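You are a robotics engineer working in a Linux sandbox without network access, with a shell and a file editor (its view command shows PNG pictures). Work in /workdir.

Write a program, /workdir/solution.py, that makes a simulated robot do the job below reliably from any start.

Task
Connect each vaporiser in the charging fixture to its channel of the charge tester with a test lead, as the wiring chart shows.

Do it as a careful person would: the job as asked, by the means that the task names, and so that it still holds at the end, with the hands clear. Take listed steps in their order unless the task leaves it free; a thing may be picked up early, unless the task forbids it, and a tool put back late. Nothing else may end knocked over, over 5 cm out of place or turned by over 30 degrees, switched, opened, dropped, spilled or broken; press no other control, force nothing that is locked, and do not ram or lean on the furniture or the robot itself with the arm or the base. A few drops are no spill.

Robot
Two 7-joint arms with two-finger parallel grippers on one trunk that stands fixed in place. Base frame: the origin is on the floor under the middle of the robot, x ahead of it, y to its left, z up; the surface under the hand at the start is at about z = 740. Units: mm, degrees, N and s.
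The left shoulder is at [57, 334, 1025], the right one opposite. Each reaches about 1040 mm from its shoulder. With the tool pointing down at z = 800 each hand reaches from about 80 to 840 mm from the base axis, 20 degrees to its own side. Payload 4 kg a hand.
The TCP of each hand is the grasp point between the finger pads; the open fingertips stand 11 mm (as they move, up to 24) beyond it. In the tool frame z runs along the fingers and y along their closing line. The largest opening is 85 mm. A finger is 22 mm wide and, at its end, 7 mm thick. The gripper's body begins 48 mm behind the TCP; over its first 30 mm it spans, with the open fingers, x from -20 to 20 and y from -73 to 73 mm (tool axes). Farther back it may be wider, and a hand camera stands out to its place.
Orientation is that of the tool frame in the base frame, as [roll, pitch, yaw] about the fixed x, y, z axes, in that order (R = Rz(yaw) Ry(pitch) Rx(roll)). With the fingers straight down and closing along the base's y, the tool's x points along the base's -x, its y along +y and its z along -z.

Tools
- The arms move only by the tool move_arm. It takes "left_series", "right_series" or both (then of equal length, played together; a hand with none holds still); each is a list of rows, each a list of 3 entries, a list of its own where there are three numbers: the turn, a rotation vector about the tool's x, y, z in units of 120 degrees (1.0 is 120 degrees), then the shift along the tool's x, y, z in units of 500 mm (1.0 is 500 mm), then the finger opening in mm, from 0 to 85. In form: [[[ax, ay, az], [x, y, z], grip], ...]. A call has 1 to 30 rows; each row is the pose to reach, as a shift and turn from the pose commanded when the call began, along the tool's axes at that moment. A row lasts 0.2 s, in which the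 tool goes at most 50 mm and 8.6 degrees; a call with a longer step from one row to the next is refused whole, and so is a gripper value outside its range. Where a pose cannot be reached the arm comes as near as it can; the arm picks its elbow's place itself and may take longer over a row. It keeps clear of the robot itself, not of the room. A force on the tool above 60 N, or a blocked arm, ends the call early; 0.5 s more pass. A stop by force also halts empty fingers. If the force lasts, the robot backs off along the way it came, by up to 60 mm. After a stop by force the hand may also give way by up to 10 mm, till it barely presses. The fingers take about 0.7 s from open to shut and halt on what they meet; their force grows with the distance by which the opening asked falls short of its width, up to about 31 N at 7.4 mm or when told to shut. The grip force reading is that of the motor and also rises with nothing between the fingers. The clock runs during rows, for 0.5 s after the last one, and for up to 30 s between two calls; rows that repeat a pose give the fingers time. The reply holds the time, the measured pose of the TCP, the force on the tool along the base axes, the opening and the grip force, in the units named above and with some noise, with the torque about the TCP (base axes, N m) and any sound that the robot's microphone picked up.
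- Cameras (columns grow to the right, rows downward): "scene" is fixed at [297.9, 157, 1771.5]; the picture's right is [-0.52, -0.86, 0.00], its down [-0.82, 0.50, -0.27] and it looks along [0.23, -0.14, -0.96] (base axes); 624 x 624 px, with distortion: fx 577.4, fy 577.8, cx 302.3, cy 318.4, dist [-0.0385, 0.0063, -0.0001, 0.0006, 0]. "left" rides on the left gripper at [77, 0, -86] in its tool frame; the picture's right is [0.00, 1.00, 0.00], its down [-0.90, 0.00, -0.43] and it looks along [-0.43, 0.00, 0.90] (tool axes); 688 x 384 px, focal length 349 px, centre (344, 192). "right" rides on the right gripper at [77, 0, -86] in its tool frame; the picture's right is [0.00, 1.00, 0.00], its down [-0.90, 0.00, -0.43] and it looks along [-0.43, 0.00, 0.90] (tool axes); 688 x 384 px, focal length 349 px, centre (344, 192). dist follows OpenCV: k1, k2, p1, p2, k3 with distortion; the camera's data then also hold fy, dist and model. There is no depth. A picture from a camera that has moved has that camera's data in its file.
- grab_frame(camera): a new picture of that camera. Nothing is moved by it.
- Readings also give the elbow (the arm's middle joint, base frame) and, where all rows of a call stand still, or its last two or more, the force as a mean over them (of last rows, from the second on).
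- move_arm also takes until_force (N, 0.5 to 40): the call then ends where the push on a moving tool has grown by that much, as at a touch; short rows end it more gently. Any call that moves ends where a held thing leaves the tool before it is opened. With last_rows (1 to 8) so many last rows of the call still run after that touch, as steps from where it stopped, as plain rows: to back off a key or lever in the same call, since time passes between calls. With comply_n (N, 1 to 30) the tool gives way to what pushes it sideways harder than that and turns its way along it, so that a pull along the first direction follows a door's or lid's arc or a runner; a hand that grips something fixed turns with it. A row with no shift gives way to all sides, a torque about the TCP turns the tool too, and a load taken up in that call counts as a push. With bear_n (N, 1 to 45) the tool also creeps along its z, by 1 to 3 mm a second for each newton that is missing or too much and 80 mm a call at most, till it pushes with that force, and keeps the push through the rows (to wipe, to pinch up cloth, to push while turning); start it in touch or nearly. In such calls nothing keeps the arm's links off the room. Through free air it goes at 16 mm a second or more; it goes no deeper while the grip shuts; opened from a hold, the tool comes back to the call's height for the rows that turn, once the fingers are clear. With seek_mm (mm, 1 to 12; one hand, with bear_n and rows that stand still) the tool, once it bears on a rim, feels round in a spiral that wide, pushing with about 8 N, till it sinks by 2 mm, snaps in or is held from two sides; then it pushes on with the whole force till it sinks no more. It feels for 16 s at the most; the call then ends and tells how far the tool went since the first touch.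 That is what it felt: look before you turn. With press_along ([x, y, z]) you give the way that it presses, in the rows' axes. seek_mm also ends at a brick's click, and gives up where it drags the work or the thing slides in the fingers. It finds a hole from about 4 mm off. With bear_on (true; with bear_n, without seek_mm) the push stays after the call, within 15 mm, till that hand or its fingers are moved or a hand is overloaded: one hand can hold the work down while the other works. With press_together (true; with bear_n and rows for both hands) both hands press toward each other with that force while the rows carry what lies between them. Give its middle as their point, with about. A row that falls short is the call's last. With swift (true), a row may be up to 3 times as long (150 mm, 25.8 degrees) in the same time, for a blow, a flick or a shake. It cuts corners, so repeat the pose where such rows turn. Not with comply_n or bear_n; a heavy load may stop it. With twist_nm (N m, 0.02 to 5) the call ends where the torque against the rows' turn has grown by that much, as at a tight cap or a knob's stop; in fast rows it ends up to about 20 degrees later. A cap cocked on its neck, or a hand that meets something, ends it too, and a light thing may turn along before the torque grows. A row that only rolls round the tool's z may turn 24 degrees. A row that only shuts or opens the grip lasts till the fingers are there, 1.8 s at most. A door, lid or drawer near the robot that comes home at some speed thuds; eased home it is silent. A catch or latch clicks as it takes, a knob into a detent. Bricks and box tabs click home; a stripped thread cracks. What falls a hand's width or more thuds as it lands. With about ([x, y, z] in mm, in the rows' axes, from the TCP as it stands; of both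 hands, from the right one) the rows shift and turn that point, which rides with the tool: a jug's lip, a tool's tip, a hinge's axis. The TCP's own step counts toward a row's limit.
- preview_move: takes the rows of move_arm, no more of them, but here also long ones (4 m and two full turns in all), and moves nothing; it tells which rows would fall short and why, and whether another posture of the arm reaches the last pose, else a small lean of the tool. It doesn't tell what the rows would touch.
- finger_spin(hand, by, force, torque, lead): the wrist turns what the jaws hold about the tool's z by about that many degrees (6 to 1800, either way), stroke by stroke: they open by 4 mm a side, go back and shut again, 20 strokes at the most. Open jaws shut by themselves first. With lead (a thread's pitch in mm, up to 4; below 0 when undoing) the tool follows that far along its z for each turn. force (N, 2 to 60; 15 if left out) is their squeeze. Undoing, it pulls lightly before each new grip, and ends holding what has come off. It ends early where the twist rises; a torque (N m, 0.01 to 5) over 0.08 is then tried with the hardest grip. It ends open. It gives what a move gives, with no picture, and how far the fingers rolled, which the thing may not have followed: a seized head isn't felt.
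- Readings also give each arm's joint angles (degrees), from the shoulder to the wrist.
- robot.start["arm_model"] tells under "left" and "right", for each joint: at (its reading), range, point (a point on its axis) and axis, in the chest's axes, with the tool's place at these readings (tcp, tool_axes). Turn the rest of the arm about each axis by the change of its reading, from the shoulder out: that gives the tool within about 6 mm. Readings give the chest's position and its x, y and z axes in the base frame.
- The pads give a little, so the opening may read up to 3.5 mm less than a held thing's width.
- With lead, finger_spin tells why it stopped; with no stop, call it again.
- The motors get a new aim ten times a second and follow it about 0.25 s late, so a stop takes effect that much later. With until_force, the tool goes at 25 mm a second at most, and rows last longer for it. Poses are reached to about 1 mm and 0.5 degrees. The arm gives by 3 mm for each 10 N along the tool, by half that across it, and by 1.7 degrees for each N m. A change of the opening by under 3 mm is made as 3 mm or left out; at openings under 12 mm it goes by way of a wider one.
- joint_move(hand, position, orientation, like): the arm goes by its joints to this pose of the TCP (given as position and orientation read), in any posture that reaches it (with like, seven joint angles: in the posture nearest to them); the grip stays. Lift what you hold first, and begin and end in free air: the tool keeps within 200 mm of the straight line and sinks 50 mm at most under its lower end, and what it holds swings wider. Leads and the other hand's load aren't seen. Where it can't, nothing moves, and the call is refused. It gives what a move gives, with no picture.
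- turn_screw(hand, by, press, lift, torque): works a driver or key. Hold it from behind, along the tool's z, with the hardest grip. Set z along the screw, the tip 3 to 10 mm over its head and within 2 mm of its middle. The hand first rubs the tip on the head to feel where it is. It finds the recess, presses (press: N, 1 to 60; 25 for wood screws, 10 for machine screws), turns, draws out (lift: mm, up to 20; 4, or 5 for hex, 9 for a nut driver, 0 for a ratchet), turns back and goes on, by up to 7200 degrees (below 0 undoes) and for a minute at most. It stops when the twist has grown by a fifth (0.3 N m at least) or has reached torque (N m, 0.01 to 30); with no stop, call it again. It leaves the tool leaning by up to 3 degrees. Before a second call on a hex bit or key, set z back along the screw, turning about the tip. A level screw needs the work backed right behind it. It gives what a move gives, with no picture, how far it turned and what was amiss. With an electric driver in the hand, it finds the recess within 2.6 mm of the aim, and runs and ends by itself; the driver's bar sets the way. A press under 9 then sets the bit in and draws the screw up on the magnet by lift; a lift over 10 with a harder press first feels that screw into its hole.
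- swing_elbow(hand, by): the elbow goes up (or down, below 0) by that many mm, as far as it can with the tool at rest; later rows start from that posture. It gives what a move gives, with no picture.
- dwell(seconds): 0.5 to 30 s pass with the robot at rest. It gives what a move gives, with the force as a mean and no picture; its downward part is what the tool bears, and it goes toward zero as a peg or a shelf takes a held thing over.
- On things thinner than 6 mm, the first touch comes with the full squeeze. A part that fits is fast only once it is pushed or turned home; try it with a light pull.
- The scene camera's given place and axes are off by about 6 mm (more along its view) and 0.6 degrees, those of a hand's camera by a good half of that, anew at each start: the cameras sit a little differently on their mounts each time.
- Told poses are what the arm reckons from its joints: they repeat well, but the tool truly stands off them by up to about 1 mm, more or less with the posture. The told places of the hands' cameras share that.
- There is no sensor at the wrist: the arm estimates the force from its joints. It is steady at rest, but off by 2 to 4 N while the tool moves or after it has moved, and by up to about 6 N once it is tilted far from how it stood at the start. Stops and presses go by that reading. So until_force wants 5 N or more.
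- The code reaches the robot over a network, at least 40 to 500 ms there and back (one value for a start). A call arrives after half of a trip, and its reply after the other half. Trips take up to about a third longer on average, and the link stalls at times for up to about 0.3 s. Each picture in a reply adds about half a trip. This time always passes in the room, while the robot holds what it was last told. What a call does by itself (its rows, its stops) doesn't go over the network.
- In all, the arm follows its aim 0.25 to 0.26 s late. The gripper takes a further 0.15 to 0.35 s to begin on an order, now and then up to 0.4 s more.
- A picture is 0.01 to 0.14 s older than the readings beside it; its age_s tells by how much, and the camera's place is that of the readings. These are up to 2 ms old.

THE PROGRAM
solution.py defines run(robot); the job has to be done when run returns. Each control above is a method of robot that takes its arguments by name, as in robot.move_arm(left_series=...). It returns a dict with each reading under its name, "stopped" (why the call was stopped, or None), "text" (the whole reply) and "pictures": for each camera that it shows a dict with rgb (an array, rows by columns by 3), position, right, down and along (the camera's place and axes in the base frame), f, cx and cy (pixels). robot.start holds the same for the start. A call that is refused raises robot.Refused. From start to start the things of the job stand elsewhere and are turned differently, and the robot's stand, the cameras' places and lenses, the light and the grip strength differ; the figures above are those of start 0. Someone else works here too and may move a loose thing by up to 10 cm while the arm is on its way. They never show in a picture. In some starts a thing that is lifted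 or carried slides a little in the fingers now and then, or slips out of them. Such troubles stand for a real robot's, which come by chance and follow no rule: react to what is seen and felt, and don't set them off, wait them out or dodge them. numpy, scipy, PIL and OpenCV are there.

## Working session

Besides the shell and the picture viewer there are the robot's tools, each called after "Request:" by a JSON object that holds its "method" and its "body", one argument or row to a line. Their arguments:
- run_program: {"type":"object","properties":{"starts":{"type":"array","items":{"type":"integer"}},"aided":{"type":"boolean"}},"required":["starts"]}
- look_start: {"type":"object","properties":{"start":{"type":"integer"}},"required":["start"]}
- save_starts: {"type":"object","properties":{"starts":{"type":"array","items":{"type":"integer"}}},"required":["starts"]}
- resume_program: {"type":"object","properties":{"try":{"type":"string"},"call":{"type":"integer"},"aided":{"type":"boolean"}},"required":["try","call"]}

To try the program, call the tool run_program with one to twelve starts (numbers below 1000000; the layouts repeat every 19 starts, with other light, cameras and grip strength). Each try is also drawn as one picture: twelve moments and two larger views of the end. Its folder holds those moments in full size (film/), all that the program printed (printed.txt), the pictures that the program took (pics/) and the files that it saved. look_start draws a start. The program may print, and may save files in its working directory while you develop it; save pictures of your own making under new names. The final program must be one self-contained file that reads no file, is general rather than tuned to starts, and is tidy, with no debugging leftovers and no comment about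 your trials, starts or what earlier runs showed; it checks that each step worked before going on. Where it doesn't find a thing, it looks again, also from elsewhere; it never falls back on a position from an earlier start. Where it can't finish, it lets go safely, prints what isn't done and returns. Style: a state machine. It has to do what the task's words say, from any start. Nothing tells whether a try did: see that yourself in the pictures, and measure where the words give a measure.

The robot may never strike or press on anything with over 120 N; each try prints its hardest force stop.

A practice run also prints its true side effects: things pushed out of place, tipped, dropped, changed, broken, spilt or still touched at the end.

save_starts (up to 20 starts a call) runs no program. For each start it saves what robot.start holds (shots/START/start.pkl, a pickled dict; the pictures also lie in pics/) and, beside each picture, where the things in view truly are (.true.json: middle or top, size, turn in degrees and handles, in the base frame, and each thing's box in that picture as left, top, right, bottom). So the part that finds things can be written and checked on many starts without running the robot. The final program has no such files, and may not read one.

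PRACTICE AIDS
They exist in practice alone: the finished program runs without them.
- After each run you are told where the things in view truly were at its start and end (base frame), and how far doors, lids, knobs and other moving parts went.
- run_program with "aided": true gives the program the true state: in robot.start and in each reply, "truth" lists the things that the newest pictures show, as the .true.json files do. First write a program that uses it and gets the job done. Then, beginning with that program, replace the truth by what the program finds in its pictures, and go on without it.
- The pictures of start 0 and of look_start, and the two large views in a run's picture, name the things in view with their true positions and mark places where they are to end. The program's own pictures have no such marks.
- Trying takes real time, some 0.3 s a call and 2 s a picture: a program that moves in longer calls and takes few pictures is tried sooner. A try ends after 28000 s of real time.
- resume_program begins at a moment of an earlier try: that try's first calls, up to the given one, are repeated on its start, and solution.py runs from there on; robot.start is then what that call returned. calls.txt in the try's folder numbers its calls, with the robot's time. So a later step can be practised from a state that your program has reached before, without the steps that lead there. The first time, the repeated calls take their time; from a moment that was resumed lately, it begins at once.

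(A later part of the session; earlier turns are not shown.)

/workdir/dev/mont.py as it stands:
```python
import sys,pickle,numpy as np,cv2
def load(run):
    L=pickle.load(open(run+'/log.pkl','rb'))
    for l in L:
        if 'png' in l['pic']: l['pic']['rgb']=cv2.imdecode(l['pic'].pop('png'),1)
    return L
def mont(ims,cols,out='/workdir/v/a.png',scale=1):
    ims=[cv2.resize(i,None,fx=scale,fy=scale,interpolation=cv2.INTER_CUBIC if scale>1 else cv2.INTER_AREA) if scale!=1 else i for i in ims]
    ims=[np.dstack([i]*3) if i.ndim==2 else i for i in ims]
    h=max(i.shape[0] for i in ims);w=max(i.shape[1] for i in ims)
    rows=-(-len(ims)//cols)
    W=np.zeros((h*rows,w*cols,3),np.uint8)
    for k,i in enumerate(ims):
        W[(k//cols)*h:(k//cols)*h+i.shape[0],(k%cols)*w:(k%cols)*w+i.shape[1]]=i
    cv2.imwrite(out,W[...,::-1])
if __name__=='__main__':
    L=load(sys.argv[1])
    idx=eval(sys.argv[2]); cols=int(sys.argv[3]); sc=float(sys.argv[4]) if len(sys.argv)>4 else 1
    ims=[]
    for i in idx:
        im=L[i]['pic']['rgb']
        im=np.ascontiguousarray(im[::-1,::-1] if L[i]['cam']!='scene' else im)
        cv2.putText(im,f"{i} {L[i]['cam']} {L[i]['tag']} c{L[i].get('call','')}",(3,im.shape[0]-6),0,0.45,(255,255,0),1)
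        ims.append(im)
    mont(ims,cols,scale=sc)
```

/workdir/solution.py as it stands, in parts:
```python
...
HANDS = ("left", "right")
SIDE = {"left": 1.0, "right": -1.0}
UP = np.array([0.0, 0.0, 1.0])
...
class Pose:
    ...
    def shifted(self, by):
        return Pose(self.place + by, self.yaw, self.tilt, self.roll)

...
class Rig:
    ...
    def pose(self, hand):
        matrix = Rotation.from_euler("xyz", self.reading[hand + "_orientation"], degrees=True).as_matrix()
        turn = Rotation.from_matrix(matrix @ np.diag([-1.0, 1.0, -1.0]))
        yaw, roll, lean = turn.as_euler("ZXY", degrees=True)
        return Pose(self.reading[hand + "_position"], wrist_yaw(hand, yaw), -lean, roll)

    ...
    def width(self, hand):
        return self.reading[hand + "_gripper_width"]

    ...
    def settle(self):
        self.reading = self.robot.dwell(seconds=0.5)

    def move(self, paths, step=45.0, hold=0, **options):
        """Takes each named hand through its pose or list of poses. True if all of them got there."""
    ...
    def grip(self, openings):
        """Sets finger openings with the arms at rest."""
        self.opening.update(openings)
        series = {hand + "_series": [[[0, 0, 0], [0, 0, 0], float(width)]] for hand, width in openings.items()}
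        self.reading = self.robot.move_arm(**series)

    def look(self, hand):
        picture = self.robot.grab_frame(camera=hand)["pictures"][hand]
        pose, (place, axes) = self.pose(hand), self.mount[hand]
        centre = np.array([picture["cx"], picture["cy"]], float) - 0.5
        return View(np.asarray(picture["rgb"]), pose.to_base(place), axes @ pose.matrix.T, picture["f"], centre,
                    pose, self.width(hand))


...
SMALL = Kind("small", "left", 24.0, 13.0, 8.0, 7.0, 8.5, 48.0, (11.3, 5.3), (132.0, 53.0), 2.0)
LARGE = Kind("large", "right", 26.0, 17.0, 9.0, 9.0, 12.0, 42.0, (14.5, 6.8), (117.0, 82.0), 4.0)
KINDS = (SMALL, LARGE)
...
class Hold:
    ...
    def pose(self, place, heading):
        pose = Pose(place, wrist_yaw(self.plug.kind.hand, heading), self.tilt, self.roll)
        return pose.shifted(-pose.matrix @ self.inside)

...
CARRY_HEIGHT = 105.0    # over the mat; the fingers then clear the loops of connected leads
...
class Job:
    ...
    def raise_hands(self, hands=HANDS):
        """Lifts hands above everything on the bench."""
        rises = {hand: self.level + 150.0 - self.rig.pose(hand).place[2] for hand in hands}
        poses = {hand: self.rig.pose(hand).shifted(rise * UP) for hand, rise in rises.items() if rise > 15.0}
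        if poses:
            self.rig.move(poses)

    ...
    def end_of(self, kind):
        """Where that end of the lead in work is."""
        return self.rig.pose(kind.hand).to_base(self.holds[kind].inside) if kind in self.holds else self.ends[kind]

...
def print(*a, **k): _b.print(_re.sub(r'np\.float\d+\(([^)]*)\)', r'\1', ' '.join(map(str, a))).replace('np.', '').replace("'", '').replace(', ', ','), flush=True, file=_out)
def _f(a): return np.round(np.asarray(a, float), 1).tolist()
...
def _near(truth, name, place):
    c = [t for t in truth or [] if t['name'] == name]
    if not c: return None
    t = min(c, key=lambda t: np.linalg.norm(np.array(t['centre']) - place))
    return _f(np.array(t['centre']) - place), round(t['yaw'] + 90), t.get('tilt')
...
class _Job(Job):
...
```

Request:
{"method": "resume_program", "body": {
  "try": "030_start56",
  "call": 163,
  "aided": true
}}

```text
start 56: the program ran to its end; ended at 244 s after 35 calls; force stops 0; side effects: test lead a is still touched; test lead b is still touched; picture: runs/033_start56/film.png
truly, at the start (base frame, mm): test lead middle [420.0, 30.0, 742.0]; small plug middle [422.0, 259.0, 744.0], turned -1.0 degrees; large plug middle [417.0, -200.0, 744.0], turned 179.0 degrees; test lead middle [586.0, -124.0, 749.0]; small plug middle [667.0, 76.0, 794.0], turned -33.0 degrees; large plug middle [538.0, -348.0, 744.0], turned 173.0 degrees; test lead middle [466.0, -64.0, 742.0]; small plug middle [480.0, 164.0, 744.0], turned -3.0 degrees; large plug middle [454.0, -295.0, 744.0], turned 177.0 degrees; test lead middle [566.0, -68.0, 743.0]; small plug middle [551.0, 158.0, 744.0], turned 4.0 degrees; large plug middle [589.0, -294.0, 744.0], turned 179.0 degrees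; test lead middle [617.0, 30.0, 742.0]; small plug middle [629.0, 259.0, 744.0], turned -2.0 degrees; large plug middle [606.0, -200.0, 744.0], turned 178.0 degrees; pink vaporiser middle [642.0, -415.0, 795.0], turned -96.0 degrees
truly, at the end (base frame, mm): test lead middle [420.0, 30.0, 742.0]; small plug middle [422.0, 259.0, 744.0], turned -1.0 degrees; large plug middle [417.0, -200.0, 744.0], turned 179.0 degrees; test lead middle [508.0, -226.0, 743.0]; test lead middle [466.0, -64.0, 742.0]; small plug middle [480.0, 164.0, 744.0], turned -3.0 degrees; large plug middle [454.0, -295.0, 744.0], turned 177.0 degrees; test lead middle [538.0, -43.0, 777.0]; small plug middle [644.0, 44.0, 780.0], turned -90.0 degrees; large plug middle [644.0, -145.0, 781.0], turned -90.0 degrees; test lead middle [576.0, 33.0, 770.0]; small plug middle [577.0, 235.0, 818.0], turned -8.0 degrees; large plug middle [572.0, -165.0, 818.0], turned -178.0 degrees; pink vaporiser middle [642.0, -415.0, 795.0], turned -96.0 degrees; teal vaporiser middle [702.0, -415.0, 795.0], turned -93.0 degrees; folded work shirt middle [665.0, 508.0, 769.0], turned -89.0 degrees
```

```bash
cd /workdir; cat runs/033_start56/log.txt
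```

```text
[571.8,-189.1,764.8] [1.3,1.7,0.3] 16.9 30.7 223.9 ([-4.9,0.1,19.8],-178.0,90)
[571.7,-189.0,790.2] [0.4,1.7,-0.6] 16.9 30.5 225.5 ([-5.0,0.2,20.2],-178.0,90)
[571.5,-187.4,793.8] [0.6,1.3,1.0] 16.9 30.4 226.6 ([-5.6,0.3,20.8],-178.0,90)
[571.5,-184.8,796.6] [1.7,2.0,0.6] 16.9 30.6 227.8 ([-5.2,0.3,20.6],-178.0,90)
[571.3,-183.3,799.4] [1.8,0.9,-0.3] 16.9 30.7 228.9 ([-5.7,-0.5,20.4],-178.0,90)
[572.5,-181.7,802.6] [1.3,-0.9,0.5] 16.9 30.9 230.0 ([-5.3,0.3,20.6],-178.0,90)
[571.5,-179.9,805.5] [2.4,-0.9,0.7] 16.9 30.8 231.1 ([-6.1,0.3,20.5],-178.0,90)
[571.8,-177.9,808.4] [2.0,-0.3,1.3] 16.9 31.0 232.2 ([-5.1,0.0,20.4],-178.0,90)
[571.6,-176.1,811.9] [0.8,-0.8,1.3] 16.9 30.7 233.3 ([-5.9,0.2,20.9],-178.0,90)
[571.4,-174.5,815.0] [0.7,-0.8,0.2] 16.9 30.7 234.4 ([-5.5,0.4,21.0],-178.0,90)
[571.9,-172.0,818.3] [0.8,0.6,0.1] 16.9 30.9 235.5 ([-6.0,-0.1,20.3],-178.0,90)
[572.0,-171.0,820.4] [0.8,0.7,0.7] 16.9 30.5 236.7 ([-5.0,-0.1,20.4],-178.0,90)
[571.9,-169.5,823.6] [1.7,1.7,0.8] 16.9 30.6 237.9 ([-5.5,-0.1,20.6],-178.0,90)
[571.9,-167.3,826.6] [0.8,0.5,0.3] 16.9 31.4 239.0 ([-5.7,-0.1,20.6],-178.0,90)
[571.5,-165.6,829.7] [1.5,0.5,1.2] 16.9 30.6 240.1 ([-5.4,0.3,20.7],-178.0,90)
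[572.1,-163.0,832.9] [1.0,-0.1,0.4] 16.9 31.1 241.2 ([-6.0,-0.3,20.9],-178.0,90)
[572.3,-161.8,836.1] [2.1,0.7,0.0] 16.9 30.6 242.3 ([-5.2,0.5,21.1],-178.0,90)
[572.0,-159.9,839.0] [2.1,0.9,0.0] 16.9 30.9 243.4 ([-5.1,-0.2,21.0],-178.0,90)
[198] 243s lift -> None 
real 66
```

```bash
cd /workdir; cat > dev/x5.py <<'EOF'
_RESUME = ('030_start56', 163, 'lift')
_n = [0]
def _x(s):
    rig, across = s.rig, s.holds[LARGE].plug.place - s.holds[SMALL].plug.place
    span = np.linalg.norm(across); inward = across / span * np.clip((span - 330.0) / 2.0, 0.0, 45.0)
    step = (25.0, 6.0)[_n[0] % 2]; _n[0] += 1
    home = {h: rig.pose(h) for h in HANDS}
    rig.move({hand: rig.pose(hand).shifted(25.0 * UP) for hand in HANDS}, step=step)
    rig.move({hand: rig.pose(hand).shifted(SIDE[hand] * inward + (CARRY_HEIGHT - 29.0) * UP) for hand in HANDS}, step=step)
    rig.settle(); rig.look('right')
    print('TRIAL step', step, [rig.width(h) for h in HANDS], _f(home['right'].place), _near(rig.robot.truth, 'large plug', s.end_of(LARGE)))
    rig.move({h: [p.shifted(25 * UP), p.shifted(2 * UP)] for h, p in home.items()}, step=8.0) if all(map(s.holding, KINDS)) else rig.move({'left': [home['left'].shifted(25 * UP), home['left'].shifted(2 * UP)]}, step=8.0)
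    rig.grip({'left': 23.0, 'right': 27.0}); s.holds = {}; s.raise_hands()
    if _n[0] < 10:
        for k, g in s.grasps.items():
            rig.look(k.hand); c = min((t for t in rig.robot.truth if t['name'] == k.name + ' plug'), key=lambda t: np.linalg.norm(np.array(t['centre']) - g.plug.place))
            g.plug.place[:2] = c['centre'][:2]
        return s.pick
_x.__name__ = 'lift'
_Job.lift = _x
_Job.clear_up = lambda s: None
EOF
./build 1 9 16; cat dev/x5.py >> solution.py
```

```text
(no output)
```

Request:
{"method": "resume_program", "body": {
  "try": "030_start56",
  "call": 163,
  "aided": true
}}

```text
start 56: the program ran to its end; ended at 472 s after 195 calls; force stops 0; side effects: none; picture: runs/034_start56/film.png
truly, at the start (base frame, mm): test lead middle [420.0, 30.0, 742.0]; small plug middle [422.0, 259.0, 744.0], turned -1.0 degrees; large plug middle [417.0, -200.0, 744.0], turned 179.0 degrees; test lead middle [586.0, -124.0, 749.0]; small plug middle [667.0, 76.0, 794.0], turned -33.0 degrees; large plug middle [538.0, -348.0, 744.0], turned 173.0 degrees; test lead middle [466.0, -64.0, 742.0]; small plug middle [480.0, 164.0, 744.0], turned -3.0 degrees; large plug middle [454.0, -295.0, 744.0], turned 177.0 degrees; test lead middle [566.0, -68.0, 743.0]; small plug middle [551.0, 158.0, 744.0], turned 4.0 degrees; large plug middle [589.0, -294.0, 744.0], turned 179.0 degrees; test lead middle [617.0, 30.0, 742.0]; small plug middle [629.0, 259.0, 744.0], turned -2.0 degrees; large plug middle [606.0, -200.0, 744.0], turned 178.0 degrees; pink vaporiser middle [642.0, -415.0, 795.0], turned -96.0 degrees
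truly, at the end (base frame, mm): test lead middle [420.0, 30.0, 742.0]; small plug middle [422.0, 259.0, 744.0], turned -1.0 degrees; large plug middle [417.0, -200.0, 744.0], turned 179.0 degrees; test lead middle [506.0, -210.0, 742.0]; small plug middle [588.0, 2.0, 745.0], turned -22.0 degrees; test lead middle [466.0, -64.0, 742.0]; small plug middle [480.0, 164.0, 744.0], turned -3.0 degrees; large plug middle [454.0, -295.0, 744.0], turned 177.0 degrees; test lead middle [531.0, -41.0, 763.0]; small plug middle [644.0, 44.0, 780.0], turned -90.0 degrees; large plug middle [644.0, -144.0, 780.0], turned -91.0 degrees; test lead middle [579.0, 32.0, 745.0]; small plug middle [582.0, 262.0, 744.0], turned -5.0 degrees; large plug middle [579.0, -193.0, 750.0], turned 177.0 degrees; pink vaporiser middle [642.0, -415.0, 795.0], turned -96.0 degrees; teal vaporiser middle [702.0, -415.0, 795.0], turned -93.0 degrees
```

```bash
cd /workdir; grep -v "pick -> lift\|lift -> pick" runs/034_start56/log.txt | cut -c1-150
```

```text
TRIAL step 25.0 [13.0,16.9] [571.8,-189.1,764.8] ([-0.1,-1.4,-0.4],-88,90)
TRIAL step 6.0 [13.0,16.9] [571.5,-190.8,765.5] ([-0.1,-0.6,0.6],-88,85)
TRIAL step 25.0 [13.0,16.9] [572.3,-191.0,764.7] ([0.5,0.6,1.4],-87,80)
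TRIAL step 6.0 [13.0,17.3] [573.4,-186.6,765.4] ([0.1,-3.0,1.6],-87,80)
TRIAL step 25.0 [13.0,16.9] [575.0,-186.0,765.2] ([0.1,-3.3,3.0],-88,74)
TRIAL step 6.0 [13.0,17.3] [575.9,-191.6,765.3] ([-0.3,1.7,4.5],-87,72)
TRIAL step 25.0 [13.0,16.9] [577.0,-190.8,764.8] ([0.0,2.9,4.6],-89,69)
TRIAL step 6.0 [13.0,16.9] [578.4,-191.6,765.8] ([-0.5,2.9,4.9],270,67)
TRIAL step 25.0 [13.0,16.9] [577.9,-191.3,764.9] ([-0.2,3.6,5.3],269,66)
TRIAL step 6.0 [13.0,16.9] [578.6,-192.2,765.4] ([-0.4,3.1,6.4],269,65)
[358] 472s lift -> None 
real 447
```

```bash
cd /workdir; cat > /tmp/q.py <<'EOF'
from data import *
L=load('runs/030_start56'); last=None
for l in L:
    for t in l['truth'] or []:
        if t['name']=='large plug' and abs(t['centre'][1]+228)<6 and t['centre'][0]>630:
            cur=(t['centre'],t['yaw'],t['tilt'])
            if cur!=last: print(l['call'],l['tag'],cur)
            last=cur
I=[l for l in L if l['tag']=='inspect' and l['cam']=='right']
mont([cv2.resize(l['pic']['rgb'][60:260,200:500],(600,400),interpolation=cv2.INTER_CUBIC) for l in (I[1],I[5],I[-1])],3)
EOF
./py /tmp/q.py; grep -n "^\[" runs/030_start56/log.txt | tail -14 | cut -c1-110
```

```text
223 inspect ([644.0, -229.0, 780.0], -90.0, 90)
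256 inspect ([643.0, -228.0, 781.0], -94.0, 87)
289 inspect ([643.0, -228.0, 781.0], -94.0, 88)
322 inspect ([643.0, -228.0, 780.0], -94.0, 88)
347 gauge ([643.0, -228.0, 780.0], -94.0, 89)
365 gauge ([643.0, -228.0, 780.0], -94.0, 90)
374 inspect ([643.0, -227.0, 780.0], -94.0, 90)
36:[266] 346s choose -> pick (True_,False_,[([503.8,238.0,765.3] y116 t0 r0,23.0,0),([579.3,-190.6,768.2] y-96
37:[278] 367s pick -> lift ([([504.2,237.9,765.3] y118 t0 r0,23.0,0.93),([579.9,-191.2,768.2] y-98 t0 r0,27.0,
38:[280] 370s lift -> clear_up 
41:[299] 388s choose -> pick (True_,False_,[([524.4,246.8,765.3] y113 t0 r0,23.0,0),([577.3,-186.6,768.2] y-94
42:[311] 405s pick -> lift ([([524.5,246.6,765.3] y114 t0 r0,23.0,0.95),([577.5,-186.6,768.2] y-92 t0 r0,27.0,
44:[313] 407s lift -> clear_up 
47:[332] 425s choose -> pick (True_,False_,[([518.3,251.3,765.3] y108 t0 r0,23.0,0),([524.6,-187.8,765.2] y-96
48:[343] 440s pick -> lift ([([517.9,251.5,765.3] y108 t0 r0,23.0,0.94),([523.7,-187.5,765.2] y-96 t0 r0,27.0,
53:[384] 487s choose -> pick (True_,False_,[([480.2,161.7,765.3] y88 t0 r0,23.0,0),([453.8,-289.6,765.2] y-94 
54:[396] 504s pick -> lift ([([480.2,162.1,765.3] y88 t0 r0,23.0,0.95),([454.0,-290.1,765.2] y-93 t0 r0,27.0,0
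59:[428] 548s choose -> pick (True_,False,[([423.0,256.8,765.3] y90 t0 r0,23.0,0),([417.5,-195.8,765.2] y-90 t
60:[438] 562s pick -> lift ([([423.2,257.1,765.3] y90 t0 r0,23.0,0.93),([417.0,-195.3,765.2] y-90 t0 r0,27.0,0
64:[466] 599s inspect -> finish 
65:[467] 603s finish -> None 
```

View /workdir/v/a.png

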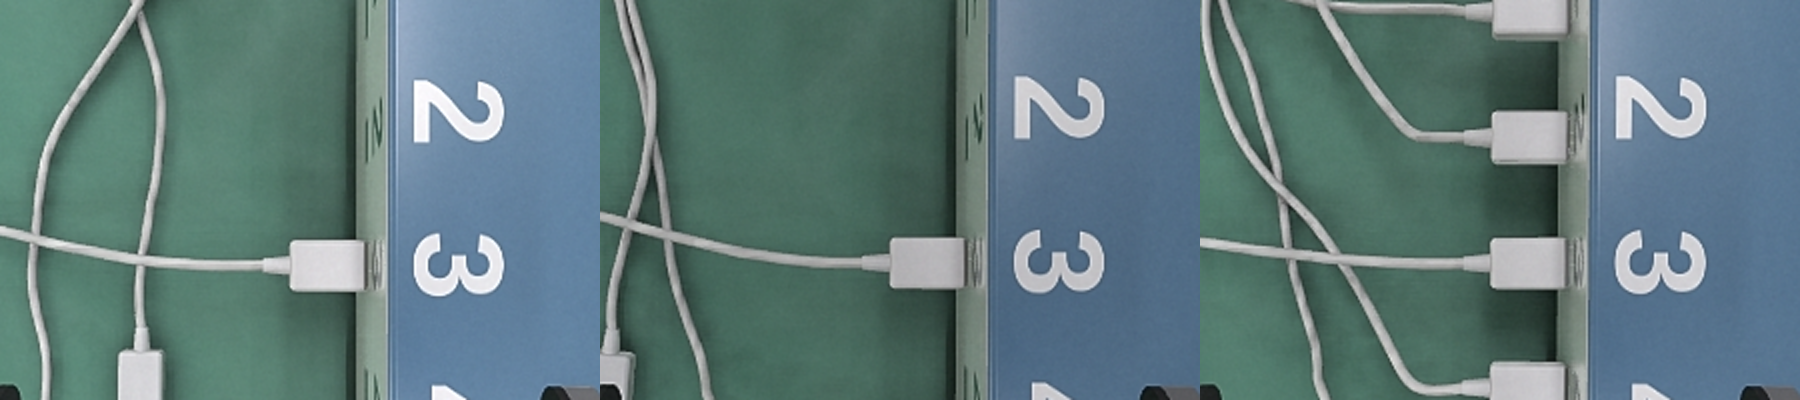

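```bash
cd /workdir && ls && wc -l src/*.py && cat build && cat src/e_room.py
```

```text
__pycache__
build
dev
pics
py
runs
shots
solution.py
src
src_bak5
start0
v
  211 src/a_rig.py
   87 src/b_calib.py
  249 src/c_bench.py
  261 src/d_leads.py
  182 src/e_room.py
  591 src/f_job.py
    4 src/g_run.py
 1585 total
#!/bin/bash
cd /workdir
if [ "$1" = final ]; then cat src/*.py > solution.py; else (cat src/*.py dev/rec.py; echo "_DBG=${1:-1}; _LEADS=${2:-9}; _SURVEYS=${3:-12}"; cat dev/tail.py) > solution.py; fi
python3 -m py_compile solution.py && (python3 -m pyflakes solution.py 2>/dev/null | grep -v redefin; true)


# ---------------------------------------------------------------- room for the gripper

TALL = 115.0            # assumed height of anything else that stands on the mat
FINGER = 7.0            # thickness of a fingertip
HANDS_APART = 230.0     # least distance of two plugs that the hands can take together
TOW_HEIGHT = 150.0      # a lead is towed by one plug held this high, with the other
TOW_SPAN = 410.0        # trailing this far behind
TOPPLE = 40.0           # lean that lets a plug fall from its side onto its face
SHOULDER = np.array([57.0, 334.0, 1025.0])
WRIST = np.array([0.0, 0.0, -309.5])


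def within_reach(hand, pose):
    """Whether the wrist is neither too near its shoulder nor too far from it."""
    return 262.0 < np.linalg.norm(pose.to_base(WRIST) - SHOULDER * [1.0, SIDE[hand], 1.0]) < 720.0


def gripper_hull(opening):
    """Points on the outside of the fingers, their links and the camera, in the tool frame."""
    half, rise = opening / 2.0, np.arange(0.0, 112.0, 3.0)
    levels = [0.0, 10.0, 37.0, 45.0, 51.0, 87.0, 111.0]
    across = np.interp(rise, levels, half + np.array([7.0, 14.0, 17.0, 31.0, 31.0, 61.0 - half / 2.0, 61.0 - half / 2.0]))
    along = np.interp(rise, levels, [11.0, 11.0, 11.0, 20.0, 20.0, 20.0, 45.0])
    shares = [(a, b) for a in (-1.0, 0.0, 1.0) for b in (-1.0, -0.5, 0.0, 0.5, 1.0)]
    rings = [np.c_[a * along, b * across, fingertip(opening) - rise] for a, b in shares]
    camera = [CAMERA_PLACE + [25.0 * a, 25.0 * b, 24.0] for a, b in shares]
    return np.concatenate(rings + [camera])


def fingertip_sweep(opening, width):
    """Points that the ends of the fingers pass over as they shut on a thing of this width."""
    lefts = np.arange(width / 2.0 + 1.0, opening / 2.0 + FINGER + 0.1, 1.0)
    return np.array([(x, side * y, fingertip(opening)) for x in (-7.0, -3.5, 0.0, 3.5, 7.0) for y in lefts for side in (-1, 1)])


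@dataclass
class Grasp:
    plug: Plug
    pose: Pose
    opening: float
    cost: float


@dataclass
class Hold:
    """A plug between the fingers: where its middle is in the tool frame, and the tool's lean that holds it level."""
    plug: Plug
    inside: np.ndarray
    tilt: float
    roll: float

    def pose(self, place, heading):
        pose = Pose(place, wrist_yaw(self.plug.kind.hand, heading), self.tilt, self.roll)
        return pose.shifted(-pose.matrix @ self.inside)

    def moved(self, change):
        """The hold after the plug has shifted along the tool's x and z and dipped its nose."""
        return replace(self, inside=self.inside + [change[0], 0.0, change[1]], tilt=float(np.clip(self.tilt + change[2], -25.0, 25.0)))

    def for_push(self):
        """The hold to aim by. A push dips the nose a little, and before the sockets the hand can lean only so far;
        then the plug's tip is what has to meet the socket."""
        tip, tilt = held_outline(self.plug.kind)[0], float(np.clip(self.tilt + 1.5, -2.5, 22.0))
        turned = Pose(self.inside, 0.0, self.tilt).matrix - Pose(self.inside, 0.0, tilt).matrix
        return replace(self, inside=self.inside + tip @ turned, tilt=tilt)


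def stretched(holds, middle, heading, span):
    """The poses that hold the plugs of a lead back to back on a line, so far apart."""
    return {kind.hand: hold.pose(middle + SIDE[kind.hand] * span / 2.0 * unit(heading), heading + 90.0 * (SIDE[kind.hand] - 1.0))
            for kind, hold in holds.items()}


class Room:
    """How high the fixture, the tester, seated plugs and other things stand over each cell of a map."""

    def __init__(self, mat_map, rows, seated):
        self.map, self.level = mat_map, mat_map.level
        heights, behind = np.zeros(mat_map.bare.shape), np.zeros(mat_map.bare.shape, bool)
        for kind, row in rows.items():
            ahead, left = ((mat_map.points - row.middle) @ unit(row.heading + turn) for turn in (0.0, 90.0))
            heights[(ahead > 0.0) & (np.abs(left) < kind.housing[0])] = kind.housing[1]
            behind |= (ahead > 0.0) & (np.abs(left) < kind.housing[0] + 25.0)
            for index in seated[kind]:
                beside = np.abs(left - (2 - index) * kind.pitch) < kind.width / 2.0
                heights[beside & (ahead <= 0.0) & (ahead > -45.0)] = SOCKET_HEIGHT + kind.height / 2.0
        extent = mat_map.extent()
        others = wider_than(mat_map.seen & ~mat_map.bare & ~behind, 27)
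        self.floor = ndimage.minimum_filter(extent & ~others, 9) & ~behind
        heights[others & ndimage.minimum_filter(extent, 21)] = TALL
        self.heights = ndimage.maximum_filter(heights, 3)
        self.berth = ndimage.maximum_filter(heights, 7)

    def plan_grasp(self, plug, to_tow=False, close_up=None):
        """The best way to take a plug by its sides, or None. Leaning the tool keeps it off the fixture
        and the wrist off the shoulder; the fingertips stay above any lead that lies beside the plug.
        A plug that isn't to be plugged in may be taken nearer to its nose."""
        kind, mat_map, best = plug.shape, close_up or self.map, None
        clutter = mat_map.clutter(plug)
        tips = [(x, y * (kind.width / 2.0 + FINGER), fingertip(kind.width)) for x in (-9.0, 9.0) for y in (-1.0, 1.0)]
        holds = [(0, 0.0), (10, 0.0), (20, 0.0)] + [(0, 8.0), (-7, 8.0)] * to_tow
        for roll, (tilt, forward), play in itertools.product((0, 4, -4, 8, -8, 11, -11, 13, -13), holds, (5.0, 3.0, 2.0)):
            opening, spot = kind.width + 2.0 * play, plug.point(forward - kind.setback)
            pose = Pose(spot, wrist_yaw(kind.hand, plug.heading), tilt, roll)
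            pose = pose.shifted(spot - pose.to_base([0.0, 0.0, fingertip(opening)]))
            hull = pose.to_base(gripper_hull(opening))
            # Leaning fingers need all the depth they can get, so the lower one rests on the mat.
            sink = min(pose.to_base(tips)[:, 2].min() - self.level + (0.8 if roll else -0.7),
                       mat_map.headroom(clutter, pose.to_base(fingertip_sweep(opening, kind.width))) - 0.6,
                       self.map.headroom(self.heights, hull))
            pose = pose.shifted(-sink * UP)
            pads = pose.to_base([[0.0, side * kind.width / 2.0, fingertip(kind.width)] for side in (-1, 1)])
            bite = self.level + kind.height - pads[:, 2].max()
            tight = self.map.headroom(self.berth, hull) < sink + 1.0
            cost = (3.0 * max(kind.height - 0.7 - bite, 0.0) + 0.16 * roll ** 2 + 0.4 * abs(tilt) + 2.0 * (5.0 - play)
                    + 0.5 * forward + 12.0 * tight)
            if bite > 3.0 and within_reach(kind.hand, pose) and (best is None or cost < best.cost):
                best = Grasp(plug, pose, opening, cost)
        return best

    def crowding(self, plug):
        """For each cell, how badly the plug would be hemmed in if it lay there instead."""
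        def shortfall(free, wanted):
            return np.maximum(wanted - cv2.distanceTransform(free.astype(np.uint8), cv2.DIST_L2, 5), 0.0)

        points, shoulder = self.map.points[..., :2], SHOULDER[:2] * [1.0, SIDE[plug.kind.hand]]
        return (shortfall(self.map.clutter(plug) == 0.0, 26.0) + shortfall(self.floor & self.map.seen, 30.0)
                + shortfall(self.heights < SMALL.housing[1], 75.0)
                + np.maximum(275.0 - np.linalg.norm(points - shoulder, axis=2), 0.0))

    def free_spot(self, plug, wanted, anchor):
        """Where to lay a plug: near a wanted place, with room for the fingers, and so far from
        the other end of its lead, which is at the anchor, that there is only a little slack."""
        points = self.map.points[..., :2]
        span = np.linalg.norm(points - anchor[:2], axis=2)
        cost = (np.linalg.norm(points - wanted[:2], axis=2) + 12.0 * self.crowding(plug)
                + 30.0 * np.maximum(span - (SPAN - 35.0), 0.0) + 4.0 * np.maximum(SPAN - 65.0 - span, 0.0))
        place = np.r_[points[np.unravel_index(cost.argmin(), cost.shape)], self.level + plug.kind.height / 2.0]
        return Plug(plug.kind, place, heading_of(place - anchor))

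    def free_line(self, holds, wanted):
        """Where to lay a lead straight whose plugs are both held: its middle, near a wanted place, and its heading."""
        crowdings, lines = {kind: self.crowding(hold.plug) for kind, hold in holds.items()}, []
        for back, left, turn in itertools.product(range(-45, 181, 15), range(-90, 91, 15), range(-20, 21, 10)):
            middle = np.r_[wanted[:2] + [-back, left], self.level + LARGE.height / 2.0]
            crowding = sum(crowdings[kind][self.map.cell(middle + SIDE[kind.hand] * SPAN / 2.0 * unit(90.0 + turn))] for kind in holds)
            lines.append((12.0 * crowding + math.hypot(back, left) + abs(turn), middle, 90.0 + turn))

        def fits(hand, pose):
            berth = np.concatenate([pose.to_base(gripper_hull(30.0) - [0.0, 0.0, rise]) for rise in (0.0, 80.0)])
            return within_reach(hand, pose) and self.map.headroom(self.berth, berth) > 0.0

        lines = [line[1:] for line in sorted(lines, key=lambda line: line[0])]
        return next((line for line in lines if all(fits(*pair) for pair in stretched(holds, *line, SPAN).items())), lines[0])

    def plan_rake(self, plug, gap):
        """The pose in which shut fingertips stand on the mat just beyond a plug or its cable, and how far
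        to draw them back from there to widen its gap to the sockets; None if they don't fit in."""
        kind, facing = plug.kind, float(np.clip(wrap(2.0 * plug.heading + 180.0) / 2.0, -20.0, 20.0))
        spots = [plug.point(-kind.length / 2.0 - RELIEF - 6.0), plug.place + (kind.width / 2.0 - 1.0) * unit(facing)]
        for spot, beyond, tilt in itertools.product(spots, (4.5, 2.5), (25.0, 35.0, 15.0)):
            pose = Pose(np.r_[spot[:2], self.level] + beyond * unit(facing), facing, tilt)
            pose = pose.shifted(-pose.matrix @ [11.0, 0.0, fingertip(0.0)])
            if self.map.headroom(self.heights, pose.to_base(gripper_hull(0.0))) > 0.0 and within_reach(kind.hand, pose):
                pulls = np.arange(66.0, 81.0, 2.0) - gap
                costs = self.crowding(plug)[self.map.cell(plug.place - np.multiply.outer(pulls, unit(facing)))]
                return pose, pulls[costs.argmin()]
        return None

    def plan_tow(self, held, stuck):
        """Where to carry a held plug so that the lead's other plug is drawn to a free place, and that place."""
        crowding, hand, best = self.crowding(stuck), held.kind.hand, (np.inf, None, None)
        for turn, pull in itertools.product(range(-45, 46, 5), range(40, 161, 15)):
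            way = unit(90.0 * SIDE[hand] + turn)
            freed, end = stuck.place + pull * way, stuck.place + (pull + TOW_SPAN) * way + TOW_HEIGHT * UP
            cost = 12.0 * crowding[self.map.cell(freed)] + pull + abs(turn)
            over_mat = self.floor[self.map.cell(end)]
            if over_mat and within_reach(hand, Pose(end + 20.0 * UP, heading_of(way))) and cost < best[0]:
                best = (cost, end, freed)
        return best[1:]
```

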